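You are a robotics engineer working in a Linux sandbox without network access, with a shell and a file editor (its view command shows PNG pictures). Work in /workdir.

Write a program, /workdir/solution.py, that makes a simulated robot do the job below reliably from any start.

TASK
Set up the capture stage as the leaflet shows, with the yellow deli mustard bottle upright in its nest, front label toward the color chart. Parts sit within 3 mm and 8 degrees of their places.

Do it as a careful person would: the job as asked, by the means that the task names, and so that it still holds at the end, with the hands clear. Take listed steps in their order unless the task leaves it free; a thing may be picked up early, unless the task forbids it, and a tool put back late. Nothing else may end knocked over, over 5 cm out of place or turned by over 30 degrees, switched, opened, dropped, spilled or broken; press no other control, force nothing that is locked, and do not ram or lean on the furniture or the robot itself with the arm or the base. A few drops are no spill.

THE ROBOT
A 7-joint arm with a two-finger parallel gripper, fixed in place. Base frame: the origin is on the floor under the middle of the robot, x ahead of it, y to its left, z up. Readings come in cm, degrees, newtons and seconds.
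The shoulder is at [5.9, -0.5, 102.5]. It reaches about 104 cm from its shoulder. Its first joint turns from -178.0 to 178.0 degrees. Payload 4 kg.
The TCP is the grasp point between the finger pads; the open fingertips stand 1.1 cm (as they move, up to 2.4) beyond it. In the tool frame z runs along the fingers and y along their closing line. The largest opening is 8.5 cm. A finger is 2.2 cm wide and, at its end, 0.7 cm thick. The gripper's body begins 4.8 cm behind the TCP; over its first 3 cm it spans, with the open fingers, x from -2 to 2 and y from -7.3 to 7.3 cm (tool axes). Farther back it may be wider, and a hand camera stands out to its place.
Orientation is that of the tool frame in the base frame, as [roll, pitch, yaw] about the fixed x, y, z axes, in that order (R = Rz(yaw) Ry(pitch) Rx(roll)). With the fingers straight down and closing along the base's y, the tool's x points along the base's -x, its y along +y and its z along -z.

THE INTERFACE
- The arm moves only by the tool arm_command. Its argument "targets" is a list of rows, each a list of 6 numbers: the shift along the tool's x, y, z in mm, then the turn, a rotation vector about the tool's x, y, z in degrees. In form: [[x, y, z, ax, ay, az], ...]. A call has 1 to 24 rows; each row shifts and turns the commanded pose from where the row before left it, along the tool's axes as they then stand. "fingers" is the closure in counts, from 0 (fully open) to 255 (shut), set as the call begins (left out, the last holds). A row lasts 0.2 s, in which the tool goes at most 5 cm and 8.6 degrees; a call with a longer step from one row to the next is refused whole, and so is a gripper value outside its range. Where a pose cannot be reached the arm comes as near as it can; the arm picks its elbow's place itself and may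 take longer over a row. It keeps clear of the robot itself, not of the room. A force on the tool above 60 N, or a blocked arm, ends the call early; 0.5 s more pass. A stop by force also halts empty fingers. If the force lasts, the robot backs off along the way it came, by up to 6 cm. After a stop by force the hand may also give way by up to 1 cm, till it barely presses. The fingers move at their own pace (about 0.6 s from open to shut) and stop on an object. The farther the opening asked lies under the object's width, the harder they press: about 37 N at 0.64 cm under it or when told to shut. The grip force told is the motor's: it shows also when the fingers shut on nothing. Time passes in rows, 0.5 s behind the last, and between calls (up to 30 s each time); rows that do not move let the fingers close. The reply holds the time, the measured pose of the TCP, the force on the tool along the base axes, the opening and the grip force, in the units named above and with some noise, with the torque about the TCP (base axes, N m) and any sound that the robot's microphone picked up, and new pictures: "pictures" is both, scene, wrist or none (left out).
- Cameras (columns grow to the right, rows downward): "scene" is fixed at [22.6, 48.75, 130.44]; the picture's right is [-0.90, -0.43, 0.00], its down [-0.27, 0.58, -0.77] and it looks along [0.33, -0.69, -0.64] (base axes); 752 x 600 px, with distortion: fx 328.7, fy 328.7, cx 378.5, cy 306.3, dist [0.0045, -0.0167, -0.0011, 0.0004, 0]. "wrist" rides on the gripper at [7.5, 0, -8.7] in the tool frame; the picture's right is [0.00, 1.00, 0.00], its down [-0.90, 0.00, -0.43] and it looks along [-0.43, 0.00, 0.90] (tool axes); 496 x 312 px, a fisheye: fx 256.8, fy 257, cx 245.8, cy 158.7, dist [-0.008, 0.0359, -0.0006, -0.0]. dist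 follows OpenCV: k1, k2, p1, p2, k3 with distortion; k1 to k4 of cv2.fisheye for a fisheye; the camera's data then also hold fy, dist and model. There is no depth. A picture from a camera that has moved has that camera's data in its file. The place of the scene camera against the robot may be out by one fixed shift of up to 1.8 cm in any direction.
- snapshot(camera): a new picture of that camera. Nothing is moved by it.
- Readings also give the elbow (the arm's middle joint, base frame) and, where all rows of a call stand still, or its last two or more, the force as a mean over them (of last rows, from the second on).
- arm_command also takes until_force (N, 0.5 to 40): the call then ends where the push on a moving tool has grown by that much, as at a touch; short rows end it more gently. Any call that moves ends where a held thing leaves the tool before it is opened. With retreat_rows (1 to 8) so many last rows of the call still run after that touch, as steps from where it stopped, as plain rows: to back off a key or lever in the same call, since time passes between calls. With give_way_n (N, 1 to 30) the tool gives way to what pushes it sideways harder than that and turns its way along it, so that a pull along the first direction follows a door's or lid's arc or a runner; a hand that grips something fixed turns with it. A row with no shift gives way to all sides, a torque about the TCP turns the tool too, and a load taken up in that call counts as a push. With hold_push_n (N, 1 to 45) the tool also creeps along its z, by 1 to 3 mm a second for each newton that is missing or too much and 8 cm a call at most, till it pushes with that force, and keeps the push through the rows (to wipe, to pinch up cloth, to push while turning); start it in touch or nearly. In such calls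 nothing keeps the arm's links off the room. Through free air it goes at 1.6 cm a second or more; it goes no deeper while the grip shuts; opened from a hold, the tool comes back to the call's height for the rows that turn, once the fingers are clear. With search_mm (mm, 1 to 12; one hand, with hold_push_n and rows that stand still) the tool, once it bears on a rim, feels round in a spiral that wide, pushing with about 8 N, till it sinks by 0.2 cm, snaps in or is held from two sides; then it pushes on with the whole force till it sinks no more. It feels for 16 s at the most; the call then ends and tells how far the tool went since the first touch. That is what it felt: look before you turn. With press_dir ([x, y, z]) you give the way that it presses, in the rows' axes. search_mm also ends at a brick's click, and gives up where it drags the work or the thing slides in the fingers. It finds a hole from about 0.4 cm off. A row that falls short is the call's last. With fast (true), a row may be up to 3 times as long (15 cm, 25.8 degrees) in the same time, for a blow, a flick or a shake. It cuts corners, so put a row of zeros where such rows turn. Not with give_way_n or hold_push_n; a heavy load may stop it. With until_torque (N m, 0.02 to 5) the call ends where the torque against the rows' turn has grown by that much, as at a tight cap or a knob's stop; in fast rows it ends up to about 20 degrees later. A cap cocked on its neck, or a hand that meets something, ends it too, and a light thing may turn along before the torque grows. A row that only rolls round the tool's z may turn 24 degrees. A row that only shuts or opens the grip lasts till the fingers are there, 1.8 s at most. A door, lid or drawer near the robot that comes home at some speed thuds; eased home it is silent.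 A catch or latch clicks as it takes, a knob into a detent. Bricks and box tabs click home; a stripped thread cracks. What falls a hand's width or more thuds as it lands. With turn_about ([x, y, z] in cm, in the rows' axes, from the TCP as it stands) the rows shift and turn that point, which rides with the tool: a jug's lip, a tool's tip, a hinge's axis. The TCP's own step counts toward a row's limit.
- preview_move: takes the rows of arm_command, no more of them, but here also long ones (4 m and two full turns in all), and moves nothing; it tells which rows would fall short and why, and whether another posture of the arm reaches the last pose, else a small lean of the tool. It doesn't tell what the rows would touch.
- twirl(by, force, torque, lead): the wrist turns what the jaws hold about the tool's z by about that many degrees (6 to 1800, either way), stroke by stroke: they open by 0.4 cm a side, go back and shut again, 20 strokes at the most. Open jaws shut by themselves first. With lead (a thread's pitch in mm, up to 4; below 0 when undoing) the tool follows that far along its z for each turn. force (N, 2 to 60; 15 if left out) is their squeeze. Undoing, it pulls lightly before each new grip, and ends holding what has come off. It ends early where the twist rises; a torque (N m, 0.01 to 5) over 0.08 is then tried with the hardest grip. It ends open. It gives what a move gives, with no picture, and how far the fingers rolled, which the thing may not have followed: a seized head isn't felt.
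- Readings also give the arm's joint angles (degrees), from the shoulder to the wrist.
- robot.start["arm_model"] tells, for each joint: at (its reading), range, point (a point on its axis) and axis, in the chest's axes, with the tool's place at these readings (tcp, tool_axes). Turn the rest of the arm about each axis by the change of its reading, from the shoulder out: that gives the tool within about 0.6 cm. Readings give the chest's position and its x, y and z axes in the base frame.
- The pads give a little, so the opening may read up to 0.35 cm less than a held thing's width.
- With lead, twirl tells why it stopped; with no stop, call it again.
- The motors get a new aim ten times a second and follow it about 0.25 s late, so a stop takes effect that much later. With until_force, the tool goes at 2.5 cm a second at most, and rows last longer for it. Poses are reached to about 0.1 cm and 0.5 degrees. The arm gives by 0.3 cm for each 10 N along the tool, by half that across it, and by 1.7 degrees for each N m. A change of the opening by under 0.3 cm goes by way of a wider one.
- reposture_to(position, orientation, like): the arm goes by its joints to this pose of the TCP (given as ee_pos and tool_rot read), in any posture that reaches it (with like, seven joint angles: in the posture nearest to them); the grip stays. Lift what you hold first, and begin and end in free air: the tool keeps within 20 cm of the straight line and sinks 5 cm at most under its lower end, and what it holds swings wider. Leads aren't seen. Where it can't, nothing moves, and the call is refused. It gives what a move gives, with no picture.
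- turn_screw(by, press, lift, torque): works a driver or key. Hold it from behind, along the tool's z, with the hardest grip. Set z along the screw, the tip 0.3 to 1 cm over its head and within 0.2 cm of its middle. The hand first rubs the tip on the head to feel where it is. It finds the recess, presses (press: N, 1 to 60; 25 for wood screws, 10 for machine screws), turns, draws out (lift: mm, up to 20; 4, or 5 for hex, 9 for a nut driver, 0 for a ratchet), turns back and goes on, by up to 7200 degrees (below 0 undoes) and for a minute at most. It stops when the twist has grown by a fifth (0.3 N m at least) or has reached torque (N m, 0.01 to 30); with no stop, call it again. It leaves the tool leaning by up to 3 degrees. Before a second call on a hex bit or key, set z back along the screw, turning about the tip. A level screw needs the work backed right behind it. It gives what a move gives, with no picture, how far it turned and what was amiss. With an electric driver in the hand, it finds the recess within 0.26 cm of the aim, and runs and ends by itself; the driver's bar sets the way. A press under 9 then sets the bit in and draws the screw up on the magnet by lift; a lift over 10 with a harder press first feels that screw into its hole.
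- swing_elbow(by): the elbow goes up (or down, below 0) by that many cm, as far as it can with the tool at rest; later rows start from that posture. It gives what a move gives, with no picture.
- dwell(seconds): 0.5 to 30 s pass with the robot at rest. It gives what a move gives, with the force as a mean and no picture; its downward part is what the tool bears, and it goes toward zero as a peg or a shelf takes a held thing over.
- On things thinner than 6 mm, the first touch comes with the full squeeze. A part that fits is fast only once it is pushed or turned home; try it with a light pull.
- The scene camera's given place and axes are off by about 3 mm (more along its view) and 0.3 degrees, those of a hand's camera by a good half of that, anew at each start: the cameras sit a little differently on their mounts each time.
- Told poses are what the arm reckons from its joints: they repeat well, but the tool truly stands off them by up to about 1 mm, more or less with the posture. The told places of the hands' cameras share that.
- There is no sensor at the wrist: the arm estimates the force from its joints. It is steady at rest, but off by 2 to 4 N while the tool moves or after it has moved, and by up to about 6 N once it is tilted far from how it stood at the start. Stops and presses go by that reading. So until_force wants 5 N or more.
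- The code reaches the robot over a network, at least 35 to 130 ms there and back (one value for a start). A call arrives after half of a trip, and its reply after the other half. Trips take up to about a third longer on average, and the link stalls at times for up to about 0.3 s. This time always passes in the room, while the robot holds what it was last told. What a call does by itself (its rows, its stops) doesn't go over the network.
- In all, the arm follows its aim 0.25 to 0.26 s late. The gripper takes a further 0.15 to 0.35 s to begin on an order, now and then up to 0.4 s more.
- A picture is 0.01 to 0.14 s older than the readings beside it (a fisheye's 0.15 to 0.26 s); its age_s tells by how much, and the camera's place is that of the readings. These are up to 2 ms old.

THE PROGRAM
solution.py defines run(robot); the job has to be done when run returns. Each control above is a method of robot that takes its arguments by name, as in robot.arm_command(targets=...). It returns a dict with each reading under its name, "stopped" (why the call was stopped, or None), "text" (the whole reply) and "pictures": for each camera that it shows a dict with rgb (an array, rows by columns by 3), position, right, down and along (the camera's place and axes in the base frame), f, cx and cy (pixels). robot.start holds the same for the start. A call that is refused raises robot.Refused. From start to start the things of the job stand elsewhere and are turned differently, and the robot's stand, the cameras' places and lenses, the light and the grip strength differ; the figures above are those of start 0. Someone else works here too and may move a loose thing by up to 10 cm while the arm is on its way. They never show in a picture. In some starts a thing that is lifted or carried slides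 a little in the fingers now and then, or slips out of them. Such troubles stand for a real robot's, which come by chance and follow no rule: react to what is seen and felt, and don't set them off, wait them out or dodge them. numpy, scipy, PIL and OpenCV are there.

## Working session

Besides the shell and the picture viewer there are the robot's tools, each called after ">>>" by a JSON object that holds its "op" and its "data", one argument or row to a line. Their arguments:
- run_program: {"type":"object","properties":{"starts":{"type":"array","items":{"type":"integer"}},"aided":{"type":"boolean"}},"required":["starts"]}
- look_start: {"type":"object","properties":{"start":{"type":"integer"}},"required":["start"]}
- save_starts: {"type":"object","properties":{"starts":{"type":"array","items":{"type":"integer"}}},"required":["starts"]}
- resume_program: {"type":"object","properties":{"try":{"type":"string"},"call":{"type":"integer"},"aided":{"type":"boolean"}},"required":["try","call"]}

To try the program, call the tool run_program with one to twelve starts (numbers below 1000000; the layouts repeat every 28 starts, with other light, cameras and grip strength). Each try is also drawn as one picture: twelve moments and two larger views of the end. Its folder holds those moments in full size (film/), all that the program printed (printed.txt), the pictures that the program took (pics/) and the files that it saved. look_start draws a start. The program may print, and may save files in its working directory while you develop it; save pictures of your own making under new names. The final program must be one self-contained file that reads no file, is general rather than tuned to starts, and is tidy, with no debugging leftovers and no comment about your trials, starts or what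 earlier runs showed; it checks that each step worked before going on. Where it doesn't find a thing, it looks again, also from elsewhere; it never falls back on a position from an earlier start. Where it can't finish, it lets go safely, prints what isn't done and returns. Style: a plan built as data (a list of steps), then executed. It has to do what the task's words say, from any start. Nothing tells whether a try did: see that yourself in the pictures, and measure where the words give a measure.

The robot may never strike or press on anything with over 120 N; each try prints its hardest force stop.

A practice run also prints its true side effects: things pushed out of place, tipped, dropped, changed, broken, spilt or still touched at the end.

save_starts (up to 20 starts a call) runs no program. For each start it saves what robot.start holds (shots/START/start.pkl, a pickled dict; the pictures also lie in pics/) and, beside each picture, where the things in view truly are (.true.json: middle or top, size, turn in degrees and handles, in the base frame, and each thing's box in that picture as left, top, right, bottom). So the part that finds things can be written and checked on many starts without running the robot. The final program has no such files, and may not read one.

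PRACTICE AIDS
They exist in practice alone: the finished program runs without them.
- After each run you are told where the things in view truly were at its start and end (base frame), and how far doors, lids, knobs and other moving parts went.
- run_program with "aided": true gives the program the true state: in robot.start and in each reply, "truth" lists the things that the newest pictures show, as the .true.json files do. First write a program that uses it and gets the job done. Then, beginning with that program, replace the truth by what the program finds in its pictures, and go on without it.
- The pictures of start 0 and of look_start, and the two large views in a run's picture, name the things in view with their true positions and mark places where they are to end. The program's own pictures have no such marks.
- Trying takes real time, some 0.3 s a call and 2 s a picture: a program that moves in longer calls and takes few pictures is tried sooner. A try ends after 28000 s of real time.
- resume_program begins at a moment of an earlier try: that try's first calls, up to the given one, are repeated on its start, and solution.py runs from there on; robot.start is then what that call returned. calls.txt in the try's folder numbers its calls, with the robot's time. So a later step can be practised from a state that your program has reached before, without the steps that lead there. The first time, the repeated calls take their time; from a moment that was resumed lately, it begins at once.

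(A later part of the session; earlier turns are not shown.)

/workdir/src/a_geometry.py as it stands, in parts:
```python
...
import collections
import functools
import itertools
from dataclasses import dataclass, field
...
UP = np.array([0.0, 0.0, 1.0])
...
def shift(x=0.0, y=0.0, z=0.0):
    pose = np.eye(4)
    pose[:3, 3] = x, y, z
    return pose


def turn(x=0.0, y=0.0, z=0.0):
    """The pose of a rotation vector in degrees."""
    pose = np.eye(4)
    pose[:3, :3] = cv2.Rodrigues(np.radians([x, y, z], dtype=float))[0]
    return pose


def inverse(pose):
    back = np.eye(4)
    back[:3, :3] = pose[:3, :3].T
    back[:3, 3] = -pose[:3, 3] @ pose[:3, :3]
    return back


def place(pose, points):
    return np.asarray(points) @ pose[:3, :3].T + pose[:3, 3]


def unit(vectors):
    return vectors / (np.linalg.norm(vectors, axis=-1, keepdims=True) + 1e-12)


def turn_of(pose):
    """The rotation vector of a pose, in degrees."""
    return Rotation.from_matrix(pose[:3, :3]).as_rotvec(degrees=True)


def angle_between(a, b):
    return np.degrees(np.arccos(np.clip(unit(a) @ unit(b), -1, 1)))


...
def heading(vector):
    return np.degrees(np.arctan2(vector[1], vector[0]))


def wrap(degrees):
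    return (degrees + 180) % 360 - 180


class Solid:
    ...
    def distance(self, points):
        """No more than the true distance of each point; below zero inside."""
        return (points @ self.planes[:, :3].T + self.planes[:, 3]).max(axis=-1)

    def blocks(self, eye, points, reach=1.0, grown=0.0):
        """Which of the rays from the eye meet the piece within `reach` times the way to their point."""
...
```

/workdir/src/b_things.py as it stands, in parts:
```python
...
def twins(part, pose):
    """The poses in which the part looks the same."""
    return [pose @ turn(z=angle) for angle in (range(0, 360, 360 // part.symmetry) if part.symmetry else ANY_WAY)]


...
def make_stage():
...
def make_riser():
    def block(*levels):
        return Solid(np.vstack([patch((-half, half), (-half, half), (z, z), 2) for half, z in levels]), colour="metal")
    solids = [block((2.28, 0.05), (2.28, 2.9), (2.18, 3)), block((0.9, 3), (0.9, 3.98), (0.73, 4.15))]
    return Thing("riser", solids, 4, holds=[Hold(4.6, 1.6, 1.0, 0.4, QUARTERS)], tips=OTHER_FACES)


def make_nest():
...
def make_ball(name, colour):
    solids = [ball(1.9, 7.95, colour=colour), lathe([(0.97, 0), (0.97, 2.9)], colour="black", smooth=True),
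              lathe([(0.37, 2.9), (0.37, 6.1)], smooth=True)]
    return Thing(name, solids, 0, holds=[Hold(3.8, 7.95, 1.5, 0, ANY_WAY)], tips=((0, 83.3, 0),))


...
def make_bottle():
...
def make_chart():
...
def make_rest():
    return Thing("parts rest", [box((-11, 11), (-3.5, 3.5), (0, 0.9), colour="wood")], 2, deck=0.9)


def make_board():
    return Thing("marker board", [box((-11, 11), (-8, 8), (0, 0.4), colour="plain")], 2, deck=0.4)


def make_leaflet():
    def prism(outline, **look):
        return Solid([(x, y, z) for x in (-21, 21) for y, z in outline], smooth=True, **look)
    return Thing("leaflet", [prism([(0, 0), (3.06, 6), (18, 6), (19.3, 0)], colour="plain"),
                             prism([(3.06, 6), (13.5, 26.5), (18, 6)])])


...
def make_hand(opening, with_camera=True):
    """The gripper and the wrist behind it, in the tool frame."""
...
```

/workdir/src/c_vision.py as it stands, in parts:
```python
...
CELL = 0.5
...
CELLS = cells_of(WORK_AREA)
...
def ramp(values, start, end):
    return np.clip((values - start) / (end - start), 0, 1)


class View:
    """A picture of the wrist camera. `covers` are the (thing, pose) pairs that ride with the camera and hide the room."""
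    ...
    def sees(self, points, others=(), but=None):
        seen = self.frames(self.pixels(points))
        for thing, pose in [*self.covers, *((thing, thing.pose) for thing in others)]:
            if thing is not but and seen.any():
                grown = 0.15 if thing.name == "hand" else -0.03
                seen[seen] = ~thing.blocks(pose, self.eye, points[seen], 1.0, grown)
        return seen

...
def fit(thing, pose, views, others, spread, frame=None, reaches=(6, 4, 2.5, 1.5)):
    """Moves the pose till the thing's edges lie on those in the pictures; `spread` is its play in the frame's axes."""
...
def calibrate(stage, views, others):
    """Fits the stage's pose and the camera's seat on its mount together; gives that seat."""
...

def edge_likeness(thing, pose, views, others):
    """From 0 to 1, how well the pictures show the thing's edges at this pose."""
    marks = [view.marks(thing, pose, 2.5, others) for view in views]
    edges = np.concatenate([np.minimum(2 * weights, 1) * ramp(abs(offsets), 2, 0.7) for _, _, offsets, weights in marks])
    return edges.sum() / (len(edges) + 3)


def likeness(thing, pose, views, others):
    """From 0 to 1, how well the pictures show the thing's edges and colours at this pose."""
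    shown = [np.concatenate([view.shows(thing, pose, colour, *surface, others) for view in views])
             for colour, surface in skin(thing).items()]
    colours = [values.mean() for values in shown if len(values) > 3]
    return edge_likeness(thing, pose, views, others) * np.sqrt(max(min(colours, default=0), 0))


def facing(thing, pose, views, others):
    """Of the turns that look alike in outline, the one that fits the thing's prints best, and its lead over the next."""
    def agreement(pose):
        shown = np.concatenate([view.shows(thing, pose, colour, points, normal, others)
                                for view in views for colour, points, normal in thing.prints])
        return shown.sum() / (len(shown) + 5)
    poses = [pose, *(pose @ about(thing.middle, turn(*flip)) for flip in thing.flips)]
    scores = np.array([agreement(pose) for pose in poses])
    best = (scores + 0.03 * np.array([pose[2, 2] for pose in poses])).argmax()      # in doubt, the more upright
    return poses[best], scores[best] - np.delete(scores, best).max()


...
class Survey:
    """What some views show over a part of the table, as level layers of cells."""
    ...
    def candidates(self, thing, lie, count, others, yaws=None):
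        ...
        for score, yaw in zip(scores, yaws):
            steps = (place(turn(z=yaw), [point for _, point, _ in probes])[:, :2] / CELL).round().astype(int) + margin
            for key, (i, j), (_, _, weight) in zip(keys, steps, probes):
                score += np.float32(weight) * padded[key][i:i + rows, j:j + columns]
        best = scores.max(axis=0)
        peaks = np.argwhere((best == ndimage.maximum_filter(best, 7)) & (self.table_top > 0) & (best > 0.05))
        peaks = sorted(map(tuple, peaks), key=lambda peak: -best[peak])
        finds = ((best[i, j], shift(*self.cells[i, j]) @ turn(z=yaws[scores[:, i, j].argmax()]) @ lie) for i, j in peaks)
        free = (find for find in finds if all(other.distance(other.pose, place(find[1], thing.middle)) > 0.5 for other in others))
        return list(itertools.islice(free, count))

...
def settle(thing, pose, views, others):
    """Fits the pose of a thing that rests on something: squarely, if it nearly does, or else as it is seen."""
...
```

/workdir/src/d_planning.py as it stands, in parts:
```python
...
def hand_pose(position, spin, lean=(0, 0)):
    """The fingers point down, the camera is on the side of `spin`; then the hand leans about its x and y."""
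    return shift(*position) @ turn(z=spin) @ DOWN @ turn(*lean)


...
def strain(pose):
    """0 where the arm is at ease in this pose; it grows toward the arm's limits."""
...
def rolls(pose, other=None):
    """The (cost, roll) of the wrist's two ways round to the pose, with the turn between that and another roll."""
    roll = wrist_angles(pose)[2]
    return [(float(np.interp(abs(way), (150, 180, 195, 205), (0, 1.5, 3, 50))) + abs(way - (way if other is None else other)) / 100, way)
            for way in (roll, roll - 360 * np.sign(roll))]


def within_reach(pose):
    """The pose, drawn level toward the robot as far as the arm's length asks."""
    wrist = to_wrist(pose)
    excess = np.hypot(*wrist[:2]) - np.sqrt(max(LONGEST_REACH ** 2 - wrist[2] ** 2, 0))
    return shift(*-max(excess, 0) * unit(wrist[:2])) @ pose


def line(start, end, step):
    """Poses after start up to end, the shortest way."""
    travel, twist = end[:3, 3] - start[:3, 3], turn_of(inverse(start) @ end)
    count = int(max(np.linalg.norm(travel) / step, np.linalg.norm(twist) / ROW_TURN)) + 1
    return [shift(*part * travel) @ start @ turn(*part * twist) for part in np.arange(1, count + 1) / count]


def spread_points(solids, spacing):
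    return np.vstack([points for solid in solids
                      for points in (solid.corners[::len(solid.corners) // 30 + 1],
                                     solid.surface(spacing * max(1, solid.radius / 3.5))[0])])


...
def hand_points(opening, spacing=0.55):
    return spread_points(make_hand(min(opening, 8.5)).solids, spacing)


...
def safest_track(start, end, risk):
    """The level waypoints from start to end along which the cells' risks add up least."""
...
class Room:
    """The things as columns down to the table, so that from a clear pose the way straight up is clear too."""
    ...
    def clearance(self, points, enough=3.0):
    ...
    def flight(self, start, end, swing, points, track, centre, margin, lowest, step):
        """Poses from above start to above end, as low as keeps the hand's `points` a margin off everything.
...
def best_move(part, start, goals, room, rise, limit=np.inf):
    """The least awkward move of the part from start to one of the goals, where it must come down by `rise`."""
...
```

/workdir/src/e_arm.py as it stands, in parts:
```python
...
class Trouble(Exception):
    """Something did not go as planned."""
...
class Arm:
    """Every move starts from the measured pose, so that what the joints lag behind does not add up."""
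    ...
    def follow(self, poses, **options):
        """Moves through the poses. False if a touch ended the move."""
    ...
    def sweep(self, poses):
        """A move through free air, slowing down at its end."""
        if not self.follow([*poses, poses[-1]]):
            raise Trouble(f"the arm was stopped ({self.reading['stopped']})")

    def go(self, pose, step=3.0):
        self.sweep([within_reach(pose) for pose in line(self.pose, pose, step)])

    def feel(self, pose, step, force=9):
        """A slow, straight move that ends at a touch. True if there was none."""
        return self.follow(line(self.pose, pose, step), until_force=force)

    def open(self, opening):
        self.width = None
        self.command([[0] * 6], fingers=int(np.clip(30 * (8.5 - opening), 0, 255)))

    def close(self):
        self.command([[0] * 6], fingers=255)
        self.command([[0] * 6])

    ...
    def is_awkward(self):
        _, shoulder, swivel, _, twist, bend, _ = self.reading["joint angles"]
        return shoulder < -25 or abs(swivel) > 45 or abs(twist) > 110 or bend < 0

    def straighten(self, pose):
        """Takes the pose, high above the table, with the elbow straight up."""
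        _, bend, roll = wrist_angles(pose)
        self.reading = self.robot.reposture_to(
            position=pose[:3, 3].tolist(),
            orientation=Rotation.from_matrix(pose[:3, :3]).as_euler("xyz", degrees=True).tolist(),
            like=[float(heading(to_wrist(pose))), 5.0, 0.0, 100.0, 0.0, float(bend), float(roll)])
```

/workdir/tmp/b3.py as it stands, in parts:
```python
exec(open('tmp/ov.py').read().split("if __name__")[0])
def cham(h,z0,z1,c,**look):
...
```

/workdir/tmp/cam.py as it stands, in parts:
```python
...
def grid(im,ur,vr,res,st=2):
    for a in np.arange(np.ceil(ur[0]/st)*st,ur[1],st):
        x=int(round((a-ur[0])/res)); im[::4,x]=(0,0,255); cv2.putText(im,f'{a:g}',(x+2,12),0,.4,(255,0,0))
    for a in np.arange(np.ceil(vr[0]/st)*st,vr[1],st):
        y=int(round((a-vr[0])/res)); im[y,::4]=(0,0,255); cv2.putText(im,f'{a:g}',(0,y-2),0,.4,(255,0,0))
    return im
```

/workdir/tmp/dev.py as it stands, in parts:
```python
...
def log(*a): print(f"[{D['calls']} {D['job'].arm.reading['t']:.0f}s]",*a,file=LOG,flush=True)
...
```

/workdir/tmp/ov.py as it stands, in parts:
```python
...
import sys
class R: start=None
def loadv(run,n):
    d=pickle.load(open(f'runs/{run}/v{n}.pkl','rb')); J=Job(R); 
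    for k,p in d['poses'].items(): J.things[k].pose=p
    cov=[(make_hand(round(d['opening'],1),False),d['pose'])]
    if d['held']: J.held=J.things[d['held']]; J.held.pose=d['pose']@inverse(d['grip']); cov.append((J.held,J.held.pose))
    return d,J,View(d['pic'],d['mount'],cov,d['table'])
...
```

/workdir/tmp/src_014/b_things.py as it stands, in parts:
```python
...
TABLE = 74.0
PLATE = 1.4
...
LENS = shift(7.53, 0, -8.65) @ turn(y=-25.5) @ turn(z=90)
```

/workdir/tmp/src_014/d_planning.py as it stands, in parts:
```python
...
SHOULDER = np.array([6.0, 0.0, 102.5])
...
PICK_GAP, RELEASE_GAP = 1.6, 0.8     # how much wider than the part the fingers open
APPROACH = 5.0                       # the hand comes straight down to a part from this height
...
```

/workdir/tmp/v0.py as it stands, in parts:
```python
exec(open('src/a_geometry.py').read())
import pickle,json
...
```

```bash
cd /workdir && cat > tmp/sub.py <<'E'
def sub(f,pairs):
    f='/workdir/'+f; s=open(f).read()
    for a,b in pairs:
        assert s.count(a)==1,(f,a,s.count(a))
        s=s.replace(a,b)
    open(f,'w').write(s)
def between(f,a,b,new):
    f='/workdir/'+f; s=open(f).read(); i=s.index(a); j=s.index(b,i) if b else len(s)
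    open(f,'w').write(s[:i]+new+s[j:])
E
cat > src/f_job.py <<'E'


# ---------------------------------------------------------------- the job

@dataclass
class Step:
    """A part, the place of its origin on the stage, and how far it slides down into that place."""
    part: str
    place: tuple
    depth: float


# The stage's x runs to the right and its y to the back, as seen from the arrow at its front.
PLAN = [Step("riser", (0, -0.5, PLATE), 1.2),
        Step("nest", (0, -0.5, PLATE + 3), 1.15),
        Step("matt ball", (-7.8, 8, PLATE), 1.7),
        Step("mirror ball", (7.8, 8, PLATE), 1.7),
        Step("orange cube", (-7.8, 2, PLATE), 1.1),
        Step("blue cube", (7.8, 2, PLATE), 1.1),
        Step("green cube", (7.8, -7.8, PLATE), 1.1),
        Step("red cube", (-7.8, -7.8, PLATE), 1.1),
        Step("bottle", (0, -0.5, PLATE + 4.6), 1.5),
        Step("chart", (0, -7.8, PLATE), 1.0)]

HIGH = 107.0
HOME = hand_pose((46, 14, HIGH), 10, (0, 28))
# (ahead, left, lean) of the hand, from the stage's middle, for a first and for a second look over the table
ROUNDS = [[(-16, 32, 25), (-6, 20, 42), (-6, -20, 42), (-16, -32, 25), (-16, 0, 25)],
          [(-14, -18, 15), (-2, -34, 35), (-2, 0, 35), (-2, 36, 35), (-14, 46, 20), (-14, 18, 15)]]
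FOUND = 0.5                                        # the likeness at which a thing counts as seen
SURE = 0.3                                         # the lead at which its prints count as read
DETOUR = 10                                        # the cost of one more move
TRIES = 12                                         # moves that one step may take
NUDGES = [(0, 0), (0, 0), *((radius * np.cos(angle), radius * np.sin(angle))
                            for radius, first in ((0.18, 0), (0.33, 0.5)) for angle in first + np.arange(6) * np.pi / 3)]


def nearest_twin(thing, pose, other):
    return min(twins(thing, pose), key=lambda twin: np.linalg.norm(turn_of(inverse(other) @ twin)))


def gap(thing, a, b):
    """How far apart two poses of the thing are, in cm and in degrees."""
    apart = np.linalg.norm(place(a, thing.middle) - place(b, thing.middle))
    if not thing.symmetry:
        return apart, angle_between(a[:3, 2], b[:3, 2])
    return apart, np.linalg.norm(turn_of(inverse(a) @ nearest_twin(thing, b, a)))


def poses_at(spot, lies=(np.eye(4),)):
    return [shift(*spot) @ turn(z=angle) @ lie for lie in lies for angle in range(0, 360, 30)]


class Job:
    def __init__(self, robot):
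        self.arm = Arm(robot)
        things = [make_stage(), make_leaflet(), make_board(), make_rest(), make_bottle(), make_chart(),
                  *map(make_cube, CUBE_COLOURS), make_nest(), make_riser(),
                  make_ball("matt ball", "matt"), make_ball("mirror ball", "shiny")]
        self.things = {thing.name: thing for thing in things}
        self.stage = self.things["stage"]
        self.mount, self.table_colour, self.table = np.eye(4), None, None
        self.held = self.grip = None               # the part in the hand, and the hand's pose in its frame
        self.seated = set()
        self.rounds = itertools.cycle(ROUNDS)
        self.troubles = Trouble, robot.Refused

    def others(self, *but):
        return [thing for thing in self.things.values() if thing.pose is not None and thing not in (*but, self.held)]

    def loose_parts(self, *but):
        return [thing for thing in self.others(*but, *self.seated) if thing.holds]

    # -------- getting about

    def way_to(self, pose, roll):
        """A part is carried low, slowly and round things; the empty hand goes straight and higher."""
        room, start = Room(self.others()), self.arm.pose
        points, swing = hand_points(round(self.arm.opening, 1), 1.0), self.arm.swing(pose, roll)
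        if not self.held:
            track = np.array([start[:2, 3], pose[:2, 3]])
            lowest = max(min(start[2, 3], pose[2, 3]), TABLE + 14 * (np.linalg.norm(track[1] - track[0]) > 12))
            return room.flight(start, pose, swing, points, track, np.zeros(3), 3.0, lowest, 3.3)
        load, centre = (place(inverse(self.grip), own) for own in (spread_points(self.held.solids, 0.8), self.held.middle))
        hanging = (load - centre) @ start[:3, :3].T
        headroom = 2 - hanging[:, 2].min() - centre @ start[2, :3]
        risks = room.risks(np.linalg.norm(hanging[:, :2], axis=1).max(), headroom, self.table.table_top)
        track = safest_track(place(start, centre)[:2], place(pose, centre)[:2], risks)
        return room.flight(start, pose, swing, np.vstack([points, load]), track, centre, 1.5, TABLE, 2.0)

    def travel(self, pose, roll=None):
        """Goes up, across and down to the pose, clear of everything."""
        roll = min(rolls(pose, self.arm.roll))[1] if roll is None else roll
        for tries_left in (2, 1, 0):
            try:
                first, *across = self.way_to(pose, roll)
                if first[2, 3] > self.arm.pose[2, 3] + 0.7:
                    self.arm.go(first, 2.0)
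                self.arm.sweep(across)
                return self.arm.go(pose, 2.0) if across[-1][2, 3] > pose[2, 3] + 0.1 else None
            except FellShort:
                if not tries_left:
                    raise

    def rise(self):
        """Lifts the empty hand high above everything and brings the arm into an easy posture."""
        self.arm.go(shift(z=max(0, HIGH - self.arm.pose[2, 3])) @ self.arm.pose)
        if self.arm.is_awkward() or abs(self.arm.roll) > 175:
            self.arm.straighten(HOME)

    # -------- looking

    def look(self):
        picture = self.arm.picture()
        covers = [(make_hand(round(self.arm.opening, 1), False), self.arm.pose)]
        if self.held:
            covers.append((self.held, self.arm.pose @ inverse(self.grip)))
        return View(picture, self.mount, covers, self.table_colour)

    def look_from(self, pose):
        """A look with the empty hand open, from a pose where it has room for that."""
        self.travel(pose)
        if self.arm.opening < 8:
            self.arm.open(8.5)
        return self.look()

    def look_at(self, point, along=np.zeros(3), unlike=(), distance=26):
        """A look at the point from a free place: along the given direction, and unlike the earlier views."""
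        room, options = Room(self.others()), []
        for spin, lean in itertools.product(range(0, 360, 20), (-25, -15, 0, 12, 25, 40)):
            hand = hand_pose((0, 0, 0), spin, (0, lean))
            ray = (hand @ LENS @ turn(x=8))[:3, 2]
            eye = point - distance * ray
            pose = shift(*eye - (hand @ LENS)[:3, 3]) @ hand
            cost = strain(pose) + min(rolls(pose, self.arm.roll))[0] / 2 + abs(lean) / 60 - 6 * ray @ along
            cost += sum(5 * ramp(angle_between(ray, point - view.eye), 55, 0) for view in unlike)
            cost += 5 * any(thing.blocks(thing.pose, eye, (point - 5 * ray)[None], 1.0, 1.0)[0] for thing in self.others())
            options.append((cost, pose))
        for cost, pose in sorted(options, key=lambda option: option[0]):
            if cost < np.inf and room.clearance(place(pose, hand_points(8.5))) > 2.5:
                return self.look_from(pose)
        raise Trouble("there is no free place to look from")

    def look_round(self):
        """Pictures of the whole table from high up; each round is taken from other places than the last."""
        self.rise()
        x, y, _ = HOME[:3, 3] + [14, 0, 0] if self.stage.pose is None else self.stage.pose[:3, 3]
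        places = [((x + ahead, y + left, HIGH), lean) for ahead, left, lean in next(self.rounds)]
        return [self.look_from(within_reach(hand_pose(at, heading(at) / 2, (0, lean)))) for at, lean in places]

    def note(self, thing, pose, views):
        """Notes where the thing is and, by its prints, which way it faces."""
        thing.pose = pose
        if thing.prints:
            thing.pose, thing.lead = facing(thing, pose, views, self.others(thing), min(thing.lead, SURE))

    def search(self, thing, survey):
        """Seeks the thing all over the survey and notes where it is, if it is there."""
        others, rest, like = self.others(thing), self.things["parts rest"].pose, 0
        if thing.name == "chart" and rest is not None:
            poses = [settle(thing, rest @ shift(end, 0, 0.9), survey.views, others) for end in (-6, 6)]
            like, pose = max(((likeness(thing, pose, survey.views, others), pose) for pose in poses), key=lambda find: find[0])
        if like < 0.35:
            like, pose = survey.best(thing, others, np.arange(-130, -49, 4) if thing.name == "leaflet" else None)
            if like < (0.35 if thing.deck else FOUND):
                return
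        thing.lead = 0.0
        self.note(thing, pose, survey.views)

    def take_stock(self):
        """Finds all the things, and calibrates the camera on the stage's grid."""
        self.rise()
        self.arm.straighten(HOME)
        views = [self.look()]
        self.search(self.stage, Survey(views))
        for _ in ROUNDS:
            views += self.look_round()
            self.table = Survey(views)
            for thing in self.things.values():
                if thing.pose is None or thing is self.stage:
                    self.search(thing, self.table)
            if all(thing.pose is not None for thing in self.things.values()):
                break
        if self.stage.pose is None:
            raise Trouble("the stage is not to be seen")
        self.table_colour = np.median([view.table_colour for view in views], axis=0)
        middle = self.stage.pose[:2, 3]
        for spin, height in (95, 23), (-95, 23):
            views.append(self.look_from(hand_pose((*middle - 4 * unit(middle), TABLE + height), heading(middle) + spin, (0, 5))))
        self.mount = calibrate(self.stage, views, self.others(self.stage))
        self.note(self.stage, self.stage.pose, views)
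        for thing in self.others(self.stage):
            thing.pose = settle(thing, thing.pose, views, self.others(thing))

    def confirm(self, part, views):
        """Measures the part anew, where it was or nearby. False if the views do not show it."""
        others = self.others(part)
        pose = settle(part, part.pose, views, others)
        like = likeness(part, pose, views, others)
        if like < FOUND + 0.15:
            x, y, _ = place(part.pose, part.middle)
            other_like, other_pose = Survey(views, ((x - 16, x + 16), (y - 16, y + 16))).best(part, others)
            if other_like > max(like + 0.1, FOUND):
                like, pose, part.lead = other_like, other_pose, 0.0
        if like > FOUND:
            self.note(part, pose, views)
        return like > FOUND

    def inspect(self, part):
        """Looks from three sides at where the part is thought to be, and at its neighbours. True if it is there."""
        views = []
        for _ in range(3):
            views.append(self.look_at(place(part.pose, part.middle), unlike=views, distance=28))
        if not self.confirm(part, views):
            return False
        for other in self.loose_parts(part):
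            if sum(view.sees(place(other.pose, other.corners), self.others(other)).all() for view in views) > 1:
                self.confirm(other, views)
        return True

    def find(self, part):
        """Looks for a part that is not where it was thought to be: first round that place, then all over the table."""
        rounds_left = len(ROUNDS)
        while part.pose is None or not self.inspect(part):
            part.pose = None
            if not rounds_left:
                raise Trouble("it is not to be seen")
            self.search(part, Survey(self.look_round()))
            rounds_left -= 1

    def read_prints(self, part):
        """Looks at the part from more sides till it is clear which way it faces. A tipped part may be stood up first."""
        views = []
        while part.prints and part.lead < SURE - 0.05 and len(views) < 3:
            views.append(self.look_at(place(part.pose, part.middle), -part.pose[:3, :3] @ part.prints[0][2], views))
            if not self.confirm(part, views):
                return self.find(part)

    def measure_grip(self, view):
        """Measures how the part sits in the fingers: as before, or slid and swung between the pads."""
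        part, hand = self.held, self.arm.pose
        pose, pads = hand @ inverse(self.grip), hand @ shift(z=1)
        firm = fit(part, pose, [view], [], np.array([0.3, 0.1, 0.01, 0.3, 1, 2]), pads, (5, 3, 2, 1.5))
        votes = edge_votes(part, firm, [view], [])
        finds = [((votes - 0.47).sum(), votes, firm)]
        for swing in (0, -20, 20, -40, 40):
            swung = pads @ turn(y=swing) @ inverse(pads) @ pose
            slid = fit(part, swung, [view], [], np.array([1, 0.1, 1, 0.5, 8, 2]), pads, (14, 10, 7, 4, 2.5, 1.5))
            votes = edge_votes(part, slid, [view], [])
            finds.append(((votes - 0.55 - abs(swing) / 800).sum(), votes, slid))
        _, votes, pose = max(finds, key=lambda find: find[0])
        if votes.sum() < 0.4 * len(votes):
            raise Trouble("it does not sit in the fingers as it should")
        self.grip, view.covers[-1] = inverse(pose) @ hand, (part, pose)

    def measure_stage(self, views):
        """Measures the stage anew; the parts on it go with it."""
        others, before = self.others(self.stage), self.stage.pose
        pose = fit(self.stage, before, views, others, np.array([0.2, 0.2, 0.02, 0, 0, 1]), reaches=(6, 4, 2.5, 1.5))
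        for part in self.seated:
            part.pose = pose @ inverse(before) @ part.pose
        self.stage.pose = pose

    def sits(self, step, views):
        """Whether the views show the step's part in its place, and facing the right way."""
        part, goal = self.things[step.part], self.goal(step)
        others = self.others(part)
        pose = fit(part, goal, views, others, np.array([0.5, 0.5, 0.01, 0, 0, 5 if part.symmetry else 0]), reaches=(5, 3, 2, 1.5))
        apart, turned = gap(part, facing(part, pose, views, others, SURE)[0] if part.prints else pose, goal)
        return apart < 0.3 and turned < 7 and likeness(part, pose, views, others) > 0.35

    def check(self, step, views):
        """Makes sure, with more looks if need be, that the step's part sits in its place; if not, finds it."""
        part, closer = self.things[step.part], []
        while not self.sits(step, closer or views):
            if len(closer) == 3:
                self.seated.discard(part)
                return self.find(part)
            closer.append(self.look_at(place(self.goal(step), part.middle), unlike=closer))
            self.measure_stage(closer)
        part.pose = self.goal(step)
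        self.seated.add(part)

    def check_all(self, plan):
        """A last look at the stage from three sides. What lies under a part that sits right sits right too."""
        views = []
        for along in self.stage.pose[:3, 1], self.stage.pose[:3, 0], -self.stage.pose[:3, 0]:
            views.append(self.look_at(place(self.stage.pose, 6 * UP), along, views, 36))
        self.measure_stage(views)
        for step in {step.place[:2]: step for step in plan}.values():
            self.check(step, views)

    # -------- handling

    def goal(self, step):
        return self.stage.pose @ shift(*step.place)

    def pick(self, part, move):
        """Takes the part. False if it turned out to be elsewhere, so that the move must be planned anew."""
        planned = part.pose
        self.arm.open(min(self.arm.opening, move.width + PICK_GAP))
        self.travel(shift(z=APPROACH) @ planned @ move.grip, move.roll)
        if abs(self.arm.opening - move.width - PICK_GAP) > 0.3:
            self.arm.open(move.width + PICK_GAP)
        if not self.confirm(part, [self.look()]):
            self.find(part)
            return False
        apart, turned = gap(part, part.pose, planned)
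        if apart > 0.6 or turned > 10:
            return False
        grasp = nearest_twin(part, part.pose, planned) @ move.grip
        self.arm.go(shift(z=APPROACH - 0.8) @ grasp)
        if not (self.arm.feel(shift(z=0.8) @ grasp, 0.5) and self.arm.feel(grasp, 0.3)):
            self.arm.go(shift(z=APPROACH) @ self.arm.pose)
            self.find(part)
            raise Trouble("the fingers met something on their way down")
        self.arm.close()
        if not -0.55 < self.arm.opening - move.width < 0.4:
            self.let_go(max(move.width, self.arm.opening) + RELEASE_GAP)
            self.find(part)
            raise Trouble("the fingers did not close on it as they should")
        self.held, self.grip, self.arm.width = part, move.grip @ inverse(grasp) @ self.arm.pose, self.arm.opening
        self.arm.go(shift(z=2.2) @ self.arm.pose, 0.7)
        self.measure_grip(self.look())
        return True

    def let_go(self, opening):
        if self.held:
            self.held.pose = self.arm.pose @ inverse(self.grip)
        self.held = None
        self.arm.open(opening)
        self.arm.go(shift(z=2) @ self.arm.pose, 0.7)
        self.arm.go(shift(z=APPROACH - 2) @ self.arm.pose)

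    def grasp_at(self, goal):
        """The hand's pose that brings the held part to the goal, if the hand has room there."""
        pose, points = goal @ self.grip, hand_points(round(self.arm.opening + RELEASE_GAP, 1))
        if strain(pose) == np.inf or Room(self.others()).clearance(place(shift(z=0.15) @ pose, points)) < 0.05:
            raise Trouble("it sits in the fingers so that it cannot be put there")
        return pose

    def insert(self, step, goal):
        """Lines the held part up over its place by sight and slides it home, feeling for the way if it is blocked."""
        on_stage, hover = inverse(self.stage.pose) @ goal, step.depth + 1.0
        self.travel(shift(z=hover) @ self.grasp_at(goal))
        for nudge in NUDGES:
            for _ in range(3):
                view = self.look()
                self.measure_grip(view)
                self.measure_stage([view])
                home = shift(*nudge) @ self.grasp_at(self.stage.pose @ on_stage)
                left = inverse(self.arm.pose) @ shift(z=hover) @ home
                if np.linalg.norm(left[:3, 3]) < 0.4 and np.linalg.norm(turn_of(left)) < 3:
                    break
                self.arm.go(shift(z=hover) @ home, 1.0)
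            self.arm.go(shift(z=step.depth + 0.6) @ home, 0.3)
            for height in (step.depth + 0.25, -0.15):
                if not self.arm.feel(shift(z=height) @ home, 0.2):
                    break
            if self.arm.pose[2, 3] - home[2, 3] < 0.5:
                return
            self.arm.go(shift(z=hover) @ home, 0.7)
        raise Trouble("it does not go into its place")

    def set_down(self, goal):
        """Puts the held part on the table and lets go of it."""
        part = self.held
        self.travel(shift(z=2) @ self.grasp_at(goal))
        for _ in range(3):
            self.measure_grip(self.look())
            if gap(part, self.arm.pose @ inverse(self.grip), goal)[1] < 3:
                break
            self.arm.go(shift(z=2) @ self.grasp_at(goal), 0.7)
        self.arm.go(shift(z=0.8) @ goal @ self.grip, 0.7)
        self.arm.feel(shift(z=-0.2) @ goal @ self.grip, 0.15, 7)
        self.let_go(self.arm.width + PICK_GAP)
        part.pose = goal
        if not self.confirm(part, [self.look()]):
            self.find(part)

    def free_spots(self, part, avoid):
        """Bare places within easy reach to stand the part on, the best first; `avoid` is a point to keep away from."""
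        cells = CELLS[::4, ::4].reshape(-1, 3) + TABLE * UP
        bare = ndimage.distance_transform_edt(np.pad(self.table.bare, 1))[1:-1:4, 1:-1:4].ravel() * CELL
        edge = ndimage.distance_transform_edt(self.table.table_top)[::4, ::4].ravel() * CELL
        room = np.min([thing.distance(thing.pose, cells + UP) for thing in self.others(part)], axis=0)
        size = np.linalg.norm(part.corners[:, :2], axis=1).max()
        cost = (8 * ramp(room - size, 12, 2) + 8 * ramp(np.linalg.norm(cells - avoid, axis=1), 32, 15) + 6 * ramp(edge, 14, 4)
                + abs(np.linalg.norm((cells - SHOULDER)[:, :2], axis=1) - 52) / 5
                + np.linalg.norm(cells - part.pose[:3, 3], axis=1) / 8)
        spots = []
        for k in np.argsort(cost):
            if min(bare[k], room[k]) > size + 2 and all(np.linalg.norm(cells[k] - spot) > 8 for spot in spots):
                spots.append(cells[k])
        return spots[:4]

    def detour(self, part, room, avoid, goals=None):
        """A move that stands the part on a free spot, from where it is easily brought to the goals.

        A tipped part that cannot be stood up at once is laid down so that the next move can."""
        best, spots = None, self.free_spots(part, avoid)
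        for lies, spot in itertools.product([[np.eye(4)], part.lies][:1 + is_tipped(part.pose)], spots):
            for pose in poses_at(spot, lies):
                limit = best.cost if best else np.inf
                move = best_move(part, part.pose, [pose], room, APPROACH, limit)
                onward = move and best_move(part, pose, goals or poses_at(spot), room, APPROACH, limit - move.cost)
                if onward:
                    best = dataclasses.replace(move, cost=move.cost + onward.cost)
            if best:
                break
        return best

    def next_move(self, step):
        """What to move next for this step, how, and whether that brings the step's part home."""
        part, centre = self.things[step.part], self.stage.pose[:3, 3]
        goals, tipped = twins(part, self.goal(step)), is_tipped(part.pose)

        def plain_move(*but):
            room = Room(self.others(part, *but))
            return self.detour(part, room, centre) if tipped else best_move(part, part.pose, goals, room, step.depth + 1.5)

        plain = plain_move()
        limit = plain.cost - DETOUR if plain else np.inf
        if limit > 0:
            for thing in self.loose_parts(part, self.things["chart"]):
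                near = min((part.pose[:3, 3], goals[0][:3, 3]), key=lambda point: np.linalg.norm(point - thing.pose[:3, 3]))
                freed = np.linalg.norm(near - thing.pose[:3, 3]) < 25 and plain_move(thing)
                move = freed and freed.cost < limit and self.detour(thing, Room(self.others(thing)), near)
                if move:
                    return thing, move, False
            move = not tipped and self.detour(part, Room(self.others(part)), centre, goals)
            if move and move.cost < limit:
                return part, move, False
        if plain is None:
            self.find(part)
            raise Trouble("there is no way to grip it and bring it to its place")
        return part, plain, not tipped

    def attempt(self, step):
        """One move toward the step."""
        part = self.things[step.part]
        if part.pose is None:
            self.find(part)
        self.read_prints(part)
        moved, move, final = self.next_move(step)
        if not self.pick(moved, move):
            return
        if not final:
            return self.set_down(move.goal)
        self.insert(step, move.goal)
        self.let_go(move.width + RELEASE_GAP)
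        self.check(step, [self.look()])

    def put_away(self):
        """Puts the held part on a free spot, upright if that can be."""
        part, room = self.held, Room(self.others())
        part.pose = self.arm.pose @ inverse(self.grip)
        options = [(rank + 20 * is_tipped(pose) + room.cost(pose @ self.grip, self.arm.opening + PICK_GAP, APPROACH)
                    + min(rolls(pose @ self.grip, self.arm.roll))[0], pose)
                   for rank, spot in enumerate(self.free_spots(part, self.stage.pose[:3, 3]))
                   for pose in poses_at(spot, [np.eye(4), *part.lies])]
        cost, pose = min(options, key=lambda option: option[0], default=(np.inf, None))
        if cost == np.inf:
            raise Trouble("there is no place to put it")
        self.set_down(pose)

    def lower_and_release(self):
        """Lowers whatever is still between the fingers till it bears on something, and lets go."""
        self.arm.width = None
        self.arm.close()
        if self.arm.opening > 0.3:
            self.arm.feel(shift(z=min(TABLE + 3 - self.arm.pose[2, 3], 0)) @ self.arm.pose, 0.4, 7)
        self.let_go(self.arm.opening + RELEASE_GAP)

    def empty_hand(self):
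        """After trouble, frees the hand. Gives the part that it held if that must now be sought."""
        part = self.held
        if part and self.arm.width:
            try:
                self.put_away()
            except self.troubles as trouble:
                print(f"{part.name}: {trouble}")
        if not self.held:
            return None
        self.lower_and_release()
        x, y, _ = place(part.pose, part.middle)
        part.pose, part.lead = shift(x, y, TABLE) @ turn(z=heading(part.pose[:3, 0])), 0.0
        return part

    def carry_out(self, plan):
        """Takes the steps in their order, each till its part is seen to sit, and checks the whole at the end."""
        for _ in range(3):
            for step in plan:
                for tries in itertools.count():
                    if self.things[step.part] in self.seated:
                        break
                    if tries == TRIES:
                        raise Trouble(f"{step.part}: giving up")
                    try:
                        lost = self.empty_hand()
                        if self.arm.is_awkward():
                            self.rise()
                        if lost:
                            self.find(lost)
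                        self.attempt(step)
                    except self.troubles as trouble:
                        print(f"{step.part}: {trouble}")
            self.check_all(plan)
            if len(self.seated) == len(plan):
                return


def run(robot):
    job = Job(robot)
    for action in job.take_stock, functools.partial(job.carry_out, PLAN):
        try:
            action()
        except job.troubles as trouble:
            print(trouble)
            break
    job.empty_hand()
    job.rise()
    left = [step.part for step in PLAN if job.things[step.part] not in job.seated]
    print(f"Not done: {', '.join(left)}." if left else "The stage is set up.")
E
python3 - <<'E'
exec(open('tmp/sub.py').read())
sub('src/a_geometry.py',[("import functools\n","import dataclasses\nimport functools\n"),
("def wrap(degrees):",'''def is_tipped(pose):
    return bool(pose[2, 2] < 0.94)


def wrap(degrees):''')])
sub('src/e_arm.py',[('''        if not self.follow([*poses, poses[-1]]):''','''        poses = [pose for a, b in zip([self.pose, *poses], poses) for pose in line(a, b, 4.5)]
        if not self.follow([*poses, poses[-1]]):''')])
between('src/c_vision.py',"def edge_likeness(","def likeness(",'''def edge_votes(thing, pose, views, others):
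    """From 0 to 1, how well the pictures show each point of the thing's edges at this pose."""
    marks = [view.marks(thing, pose, 2.5, others) for view in views]
    return np.concatenate([np.minimum(2 * weights, 1) * ramp(abs(offsets), 2, 0.7) for _, _, offsets, weights in marks])


''')
sub('src/c_vision.py',[("    return edge_likeness(thing, pose, views, others) * np.sqrt(","    votes = edge_votes(thing, pose, views, others)\n    return votes.sum() / (len(votes) + 3) * np.sqrt("),
("def facing(thing, pose, views, others):","def facing(thing, pose, views, others, head_start):"),
("    best = (scores + 0.03","    scores[0] += head_start\n    best = (scores + 0.03"),
("        free = (find for find in finds if all(other.distance(other.pose, place(find[1], thing.middle)) > 0.5 for other in others))",
 "        taken = [other for other in others if not (other.deck and thing.holds)]\n        free = (find for find in finds if all(other.distance(other.pose, place(find[1], thing.middle)) > 0.5 for other in taken))")])
sub('tmp/ov.py',[("class R: start=None","class R: start=None; Refused=KeyError")])
E
cat > tmp/t5.py <<'E'
# offline: in-hand fits and prints on saved looks
exec(open('tmp/ov.py').read().split("if __name__")[0])
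np.set_printoptions(suppress=True,linewidth=200,precision=2)
import collections
E_=collections.defaultdict(list); L_=collections.defaultdict(list)
for r in sorted(glob.glob(f'runs/{sys.argv[1]}_start*')):
    r=r[5:]; log=open(f'runs/{r}/log.txt').read().split('\n')
    for n in range(1,len(glob.glob(f'runs/{r}/v*.pkl'))+1):
        d,J,v=loadv(r,n)
        if d['held'] and d['held'] in d['truth']:
            class A: pose=d['pose']
            J.arm=A; J.grip=d['grip']; t=J.held
            try: J.measure_grip(v)
            except Trouble as e: print(r,n,e); continue
            p=d['pose']@inverse(J.grip); T=d['truth'][t.name]; e=(place(p,t.middle)-T['centre'])@d['pose'][:3,:3]
            tilt=angle_between(p[:3,2],UP)-T['tilt']; E_[t.name.split()[-1]].append([*e,tilt])
            if abs(e).max()>.25 or abs(tilt)>2.5: print(r,n,t.name,e,round(tilt,1))
        elif n<9 or 1:
            for k,T in d['truth'].items():
                t=J.things.get(k)
                if t and t.prints and t.holds and t.pose is not None and n>8:
                    tp=shift(*T['centre'])@turn(z=T['yaw'])@shift(*-t.middle); dist=np.linalg.norm(v.eye-T['centre'])
                    if T['tilt']>3 or not v.sees(place(tp,t.corners),J.others(t)).mean()>.6 or dist>32: continue
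                    tp=fit(t,tp,[v],J.others(t),np.array([.2,.2,.01,0,0,2]),reaches=(4,2))
                    p,lead=facing(t,tp,[v],J.others(t),0); L_[k.split()[-1],dist<20].append(lead if np.allclose(p,tp) else -lead-1e-3)
for k,v in E_.items(): print(k,len(v),'mean',np.mean(v,0),'sd',np.std(v,0))
for k,v in L_.items(): print(k,len(v),np.percentile(v,[0,5,25,50,75,100]))
E
time python3 tmp/t5.py 014
```

```text
014_start1 32 blue cube [ 0.18 -0.05  0.27] 17.5
014_start3 30 blue cube [0.12 0.03 0.41] 18.2
014_start3 31 blue cube [0.13 0.13 0.35] 18.4
014_start4 32 orange cube [0.36 0.01 0.09] 16.7
014_start4 33 orange cube [ 0.29 -0.01  0.11] 15.2
014_start6 31 blue cube [0.17 0.07 0.29] 17.3
014_start6 32 blue cube [0.14 0.02 0.26] 17.8
riser 13 mean [-0.1   0.04  0.02  0.08] sd [0.06 0.05 0.09 0.5 ]
nest 13 mean [-0.08  0.02  0.05  0.08] sd [0.04 0.09 0.09 0.91]
ball 21 mean [-0.01  0.04  0.02  0.05] sd [0.06 0.05 0.07 0.65]
cube 40 mean [-0.    0.04  0.05  3.08] sd [0.12 0.05 0.11 6.58]
bottle 12 mean [-0.02  0.03 -0.   -0.09] sd [0.07 0.07 0.09 0.47]
chart 11 mean [-0.03  0.03 -0.01  0.23] sd [0.04 0.04 0.04 0.93]
('chart', np.True_) 14 [0.34 0.35 0.36 0.39 0.46 0.5 ]
('cube', np.False_) 45 [-0.03 -0.01  0.27  0.36  0.41  0.7 ]
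('chart', np.False_) 13 [0.   0.   0.   0.26 0.36 0.5 ]
('cube', np.True_) 68 [0.24 0.32 0.4  0.41 0.68 0.7 ]
('bottle', np.False_) 17 [0.  0.  0.  0.  0.  0.6]
('bottle', np.True_) 2 [0.   0.03 0.16 0.33 0.49 0.66]
real	0m30.590s
user	0m30.309s
sys	0m0.264s
```

```bash
cd /workdir && wc -l src/*.py
python3 - <<'E'
exec(open('tmp/sub.py').read())
sub('src/f_job.py',[('''        for swing in (0, -20, 20, -40, 40):
            swung =''','''        for swing in (0, -20, 20, -40, 40):
            if swing and part.symmetry and max(votes.sum() / (len(votes) + 3) for _, votes, _ in finds[:2]) > 0.7:
                break
            swung =''')])
E
time python3 tmp/t5.py 014 2>&1 | head -12
```

```text
  157 src/a_geometry.py
  193 src/b_things.py
  372 src/c_vision.py
  237 src/d_planning.py
   96 src/e_arm.py
  524 src/f_job.py
 1579 total
riser 13 mean [-0.1   0.04  0.02  0.08] sd [0.06 0.05 0.09 0.5 ]
nest 13 mean [-0.08  0.02  0.05  0.08] sd [0.04 0.09 0.09 0.91]
ball 21 mean [-0.01  0.04  0.02  0.05] sd [0.06 0.05 0.07 0.65]
cube 40 mean [-0.05  0.04 -0.    0.07] sd [0.07 0.05 0.05 0.51]
bottle 12 mean [-0.02  0.03 -0.   -0.09] sd [0.07 0.07 0.09 0.47]
chart 11 mean [-0.03  0.03 -0.01  0.23] sd [0.04 0.04 0.04 0.93]
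('chart', np.True_) 14 [0.34 0.35 0.36 0.39 0.46 0.5 ]
('cube', np.False_) 45 [-0.03 -0.01  0.27  0.36  0.41  0.7 ]
('chart', np.False_) 13 [0.   0.   0.   0.26 0.36 0.5 ]
('cube', np.True_) 68 [0.24 0.32 0.4  0.41 0.68 0.7 ]
('bottle', np.False_) 17 [0.  0.  0.  0.  0.  0.6]
('bottle', np.True_) 2 [0.   0.03 0.16 0.33 0.49 0.66]
real	0m21.919s
user	0m21.554s
sys	0m0.303s
```

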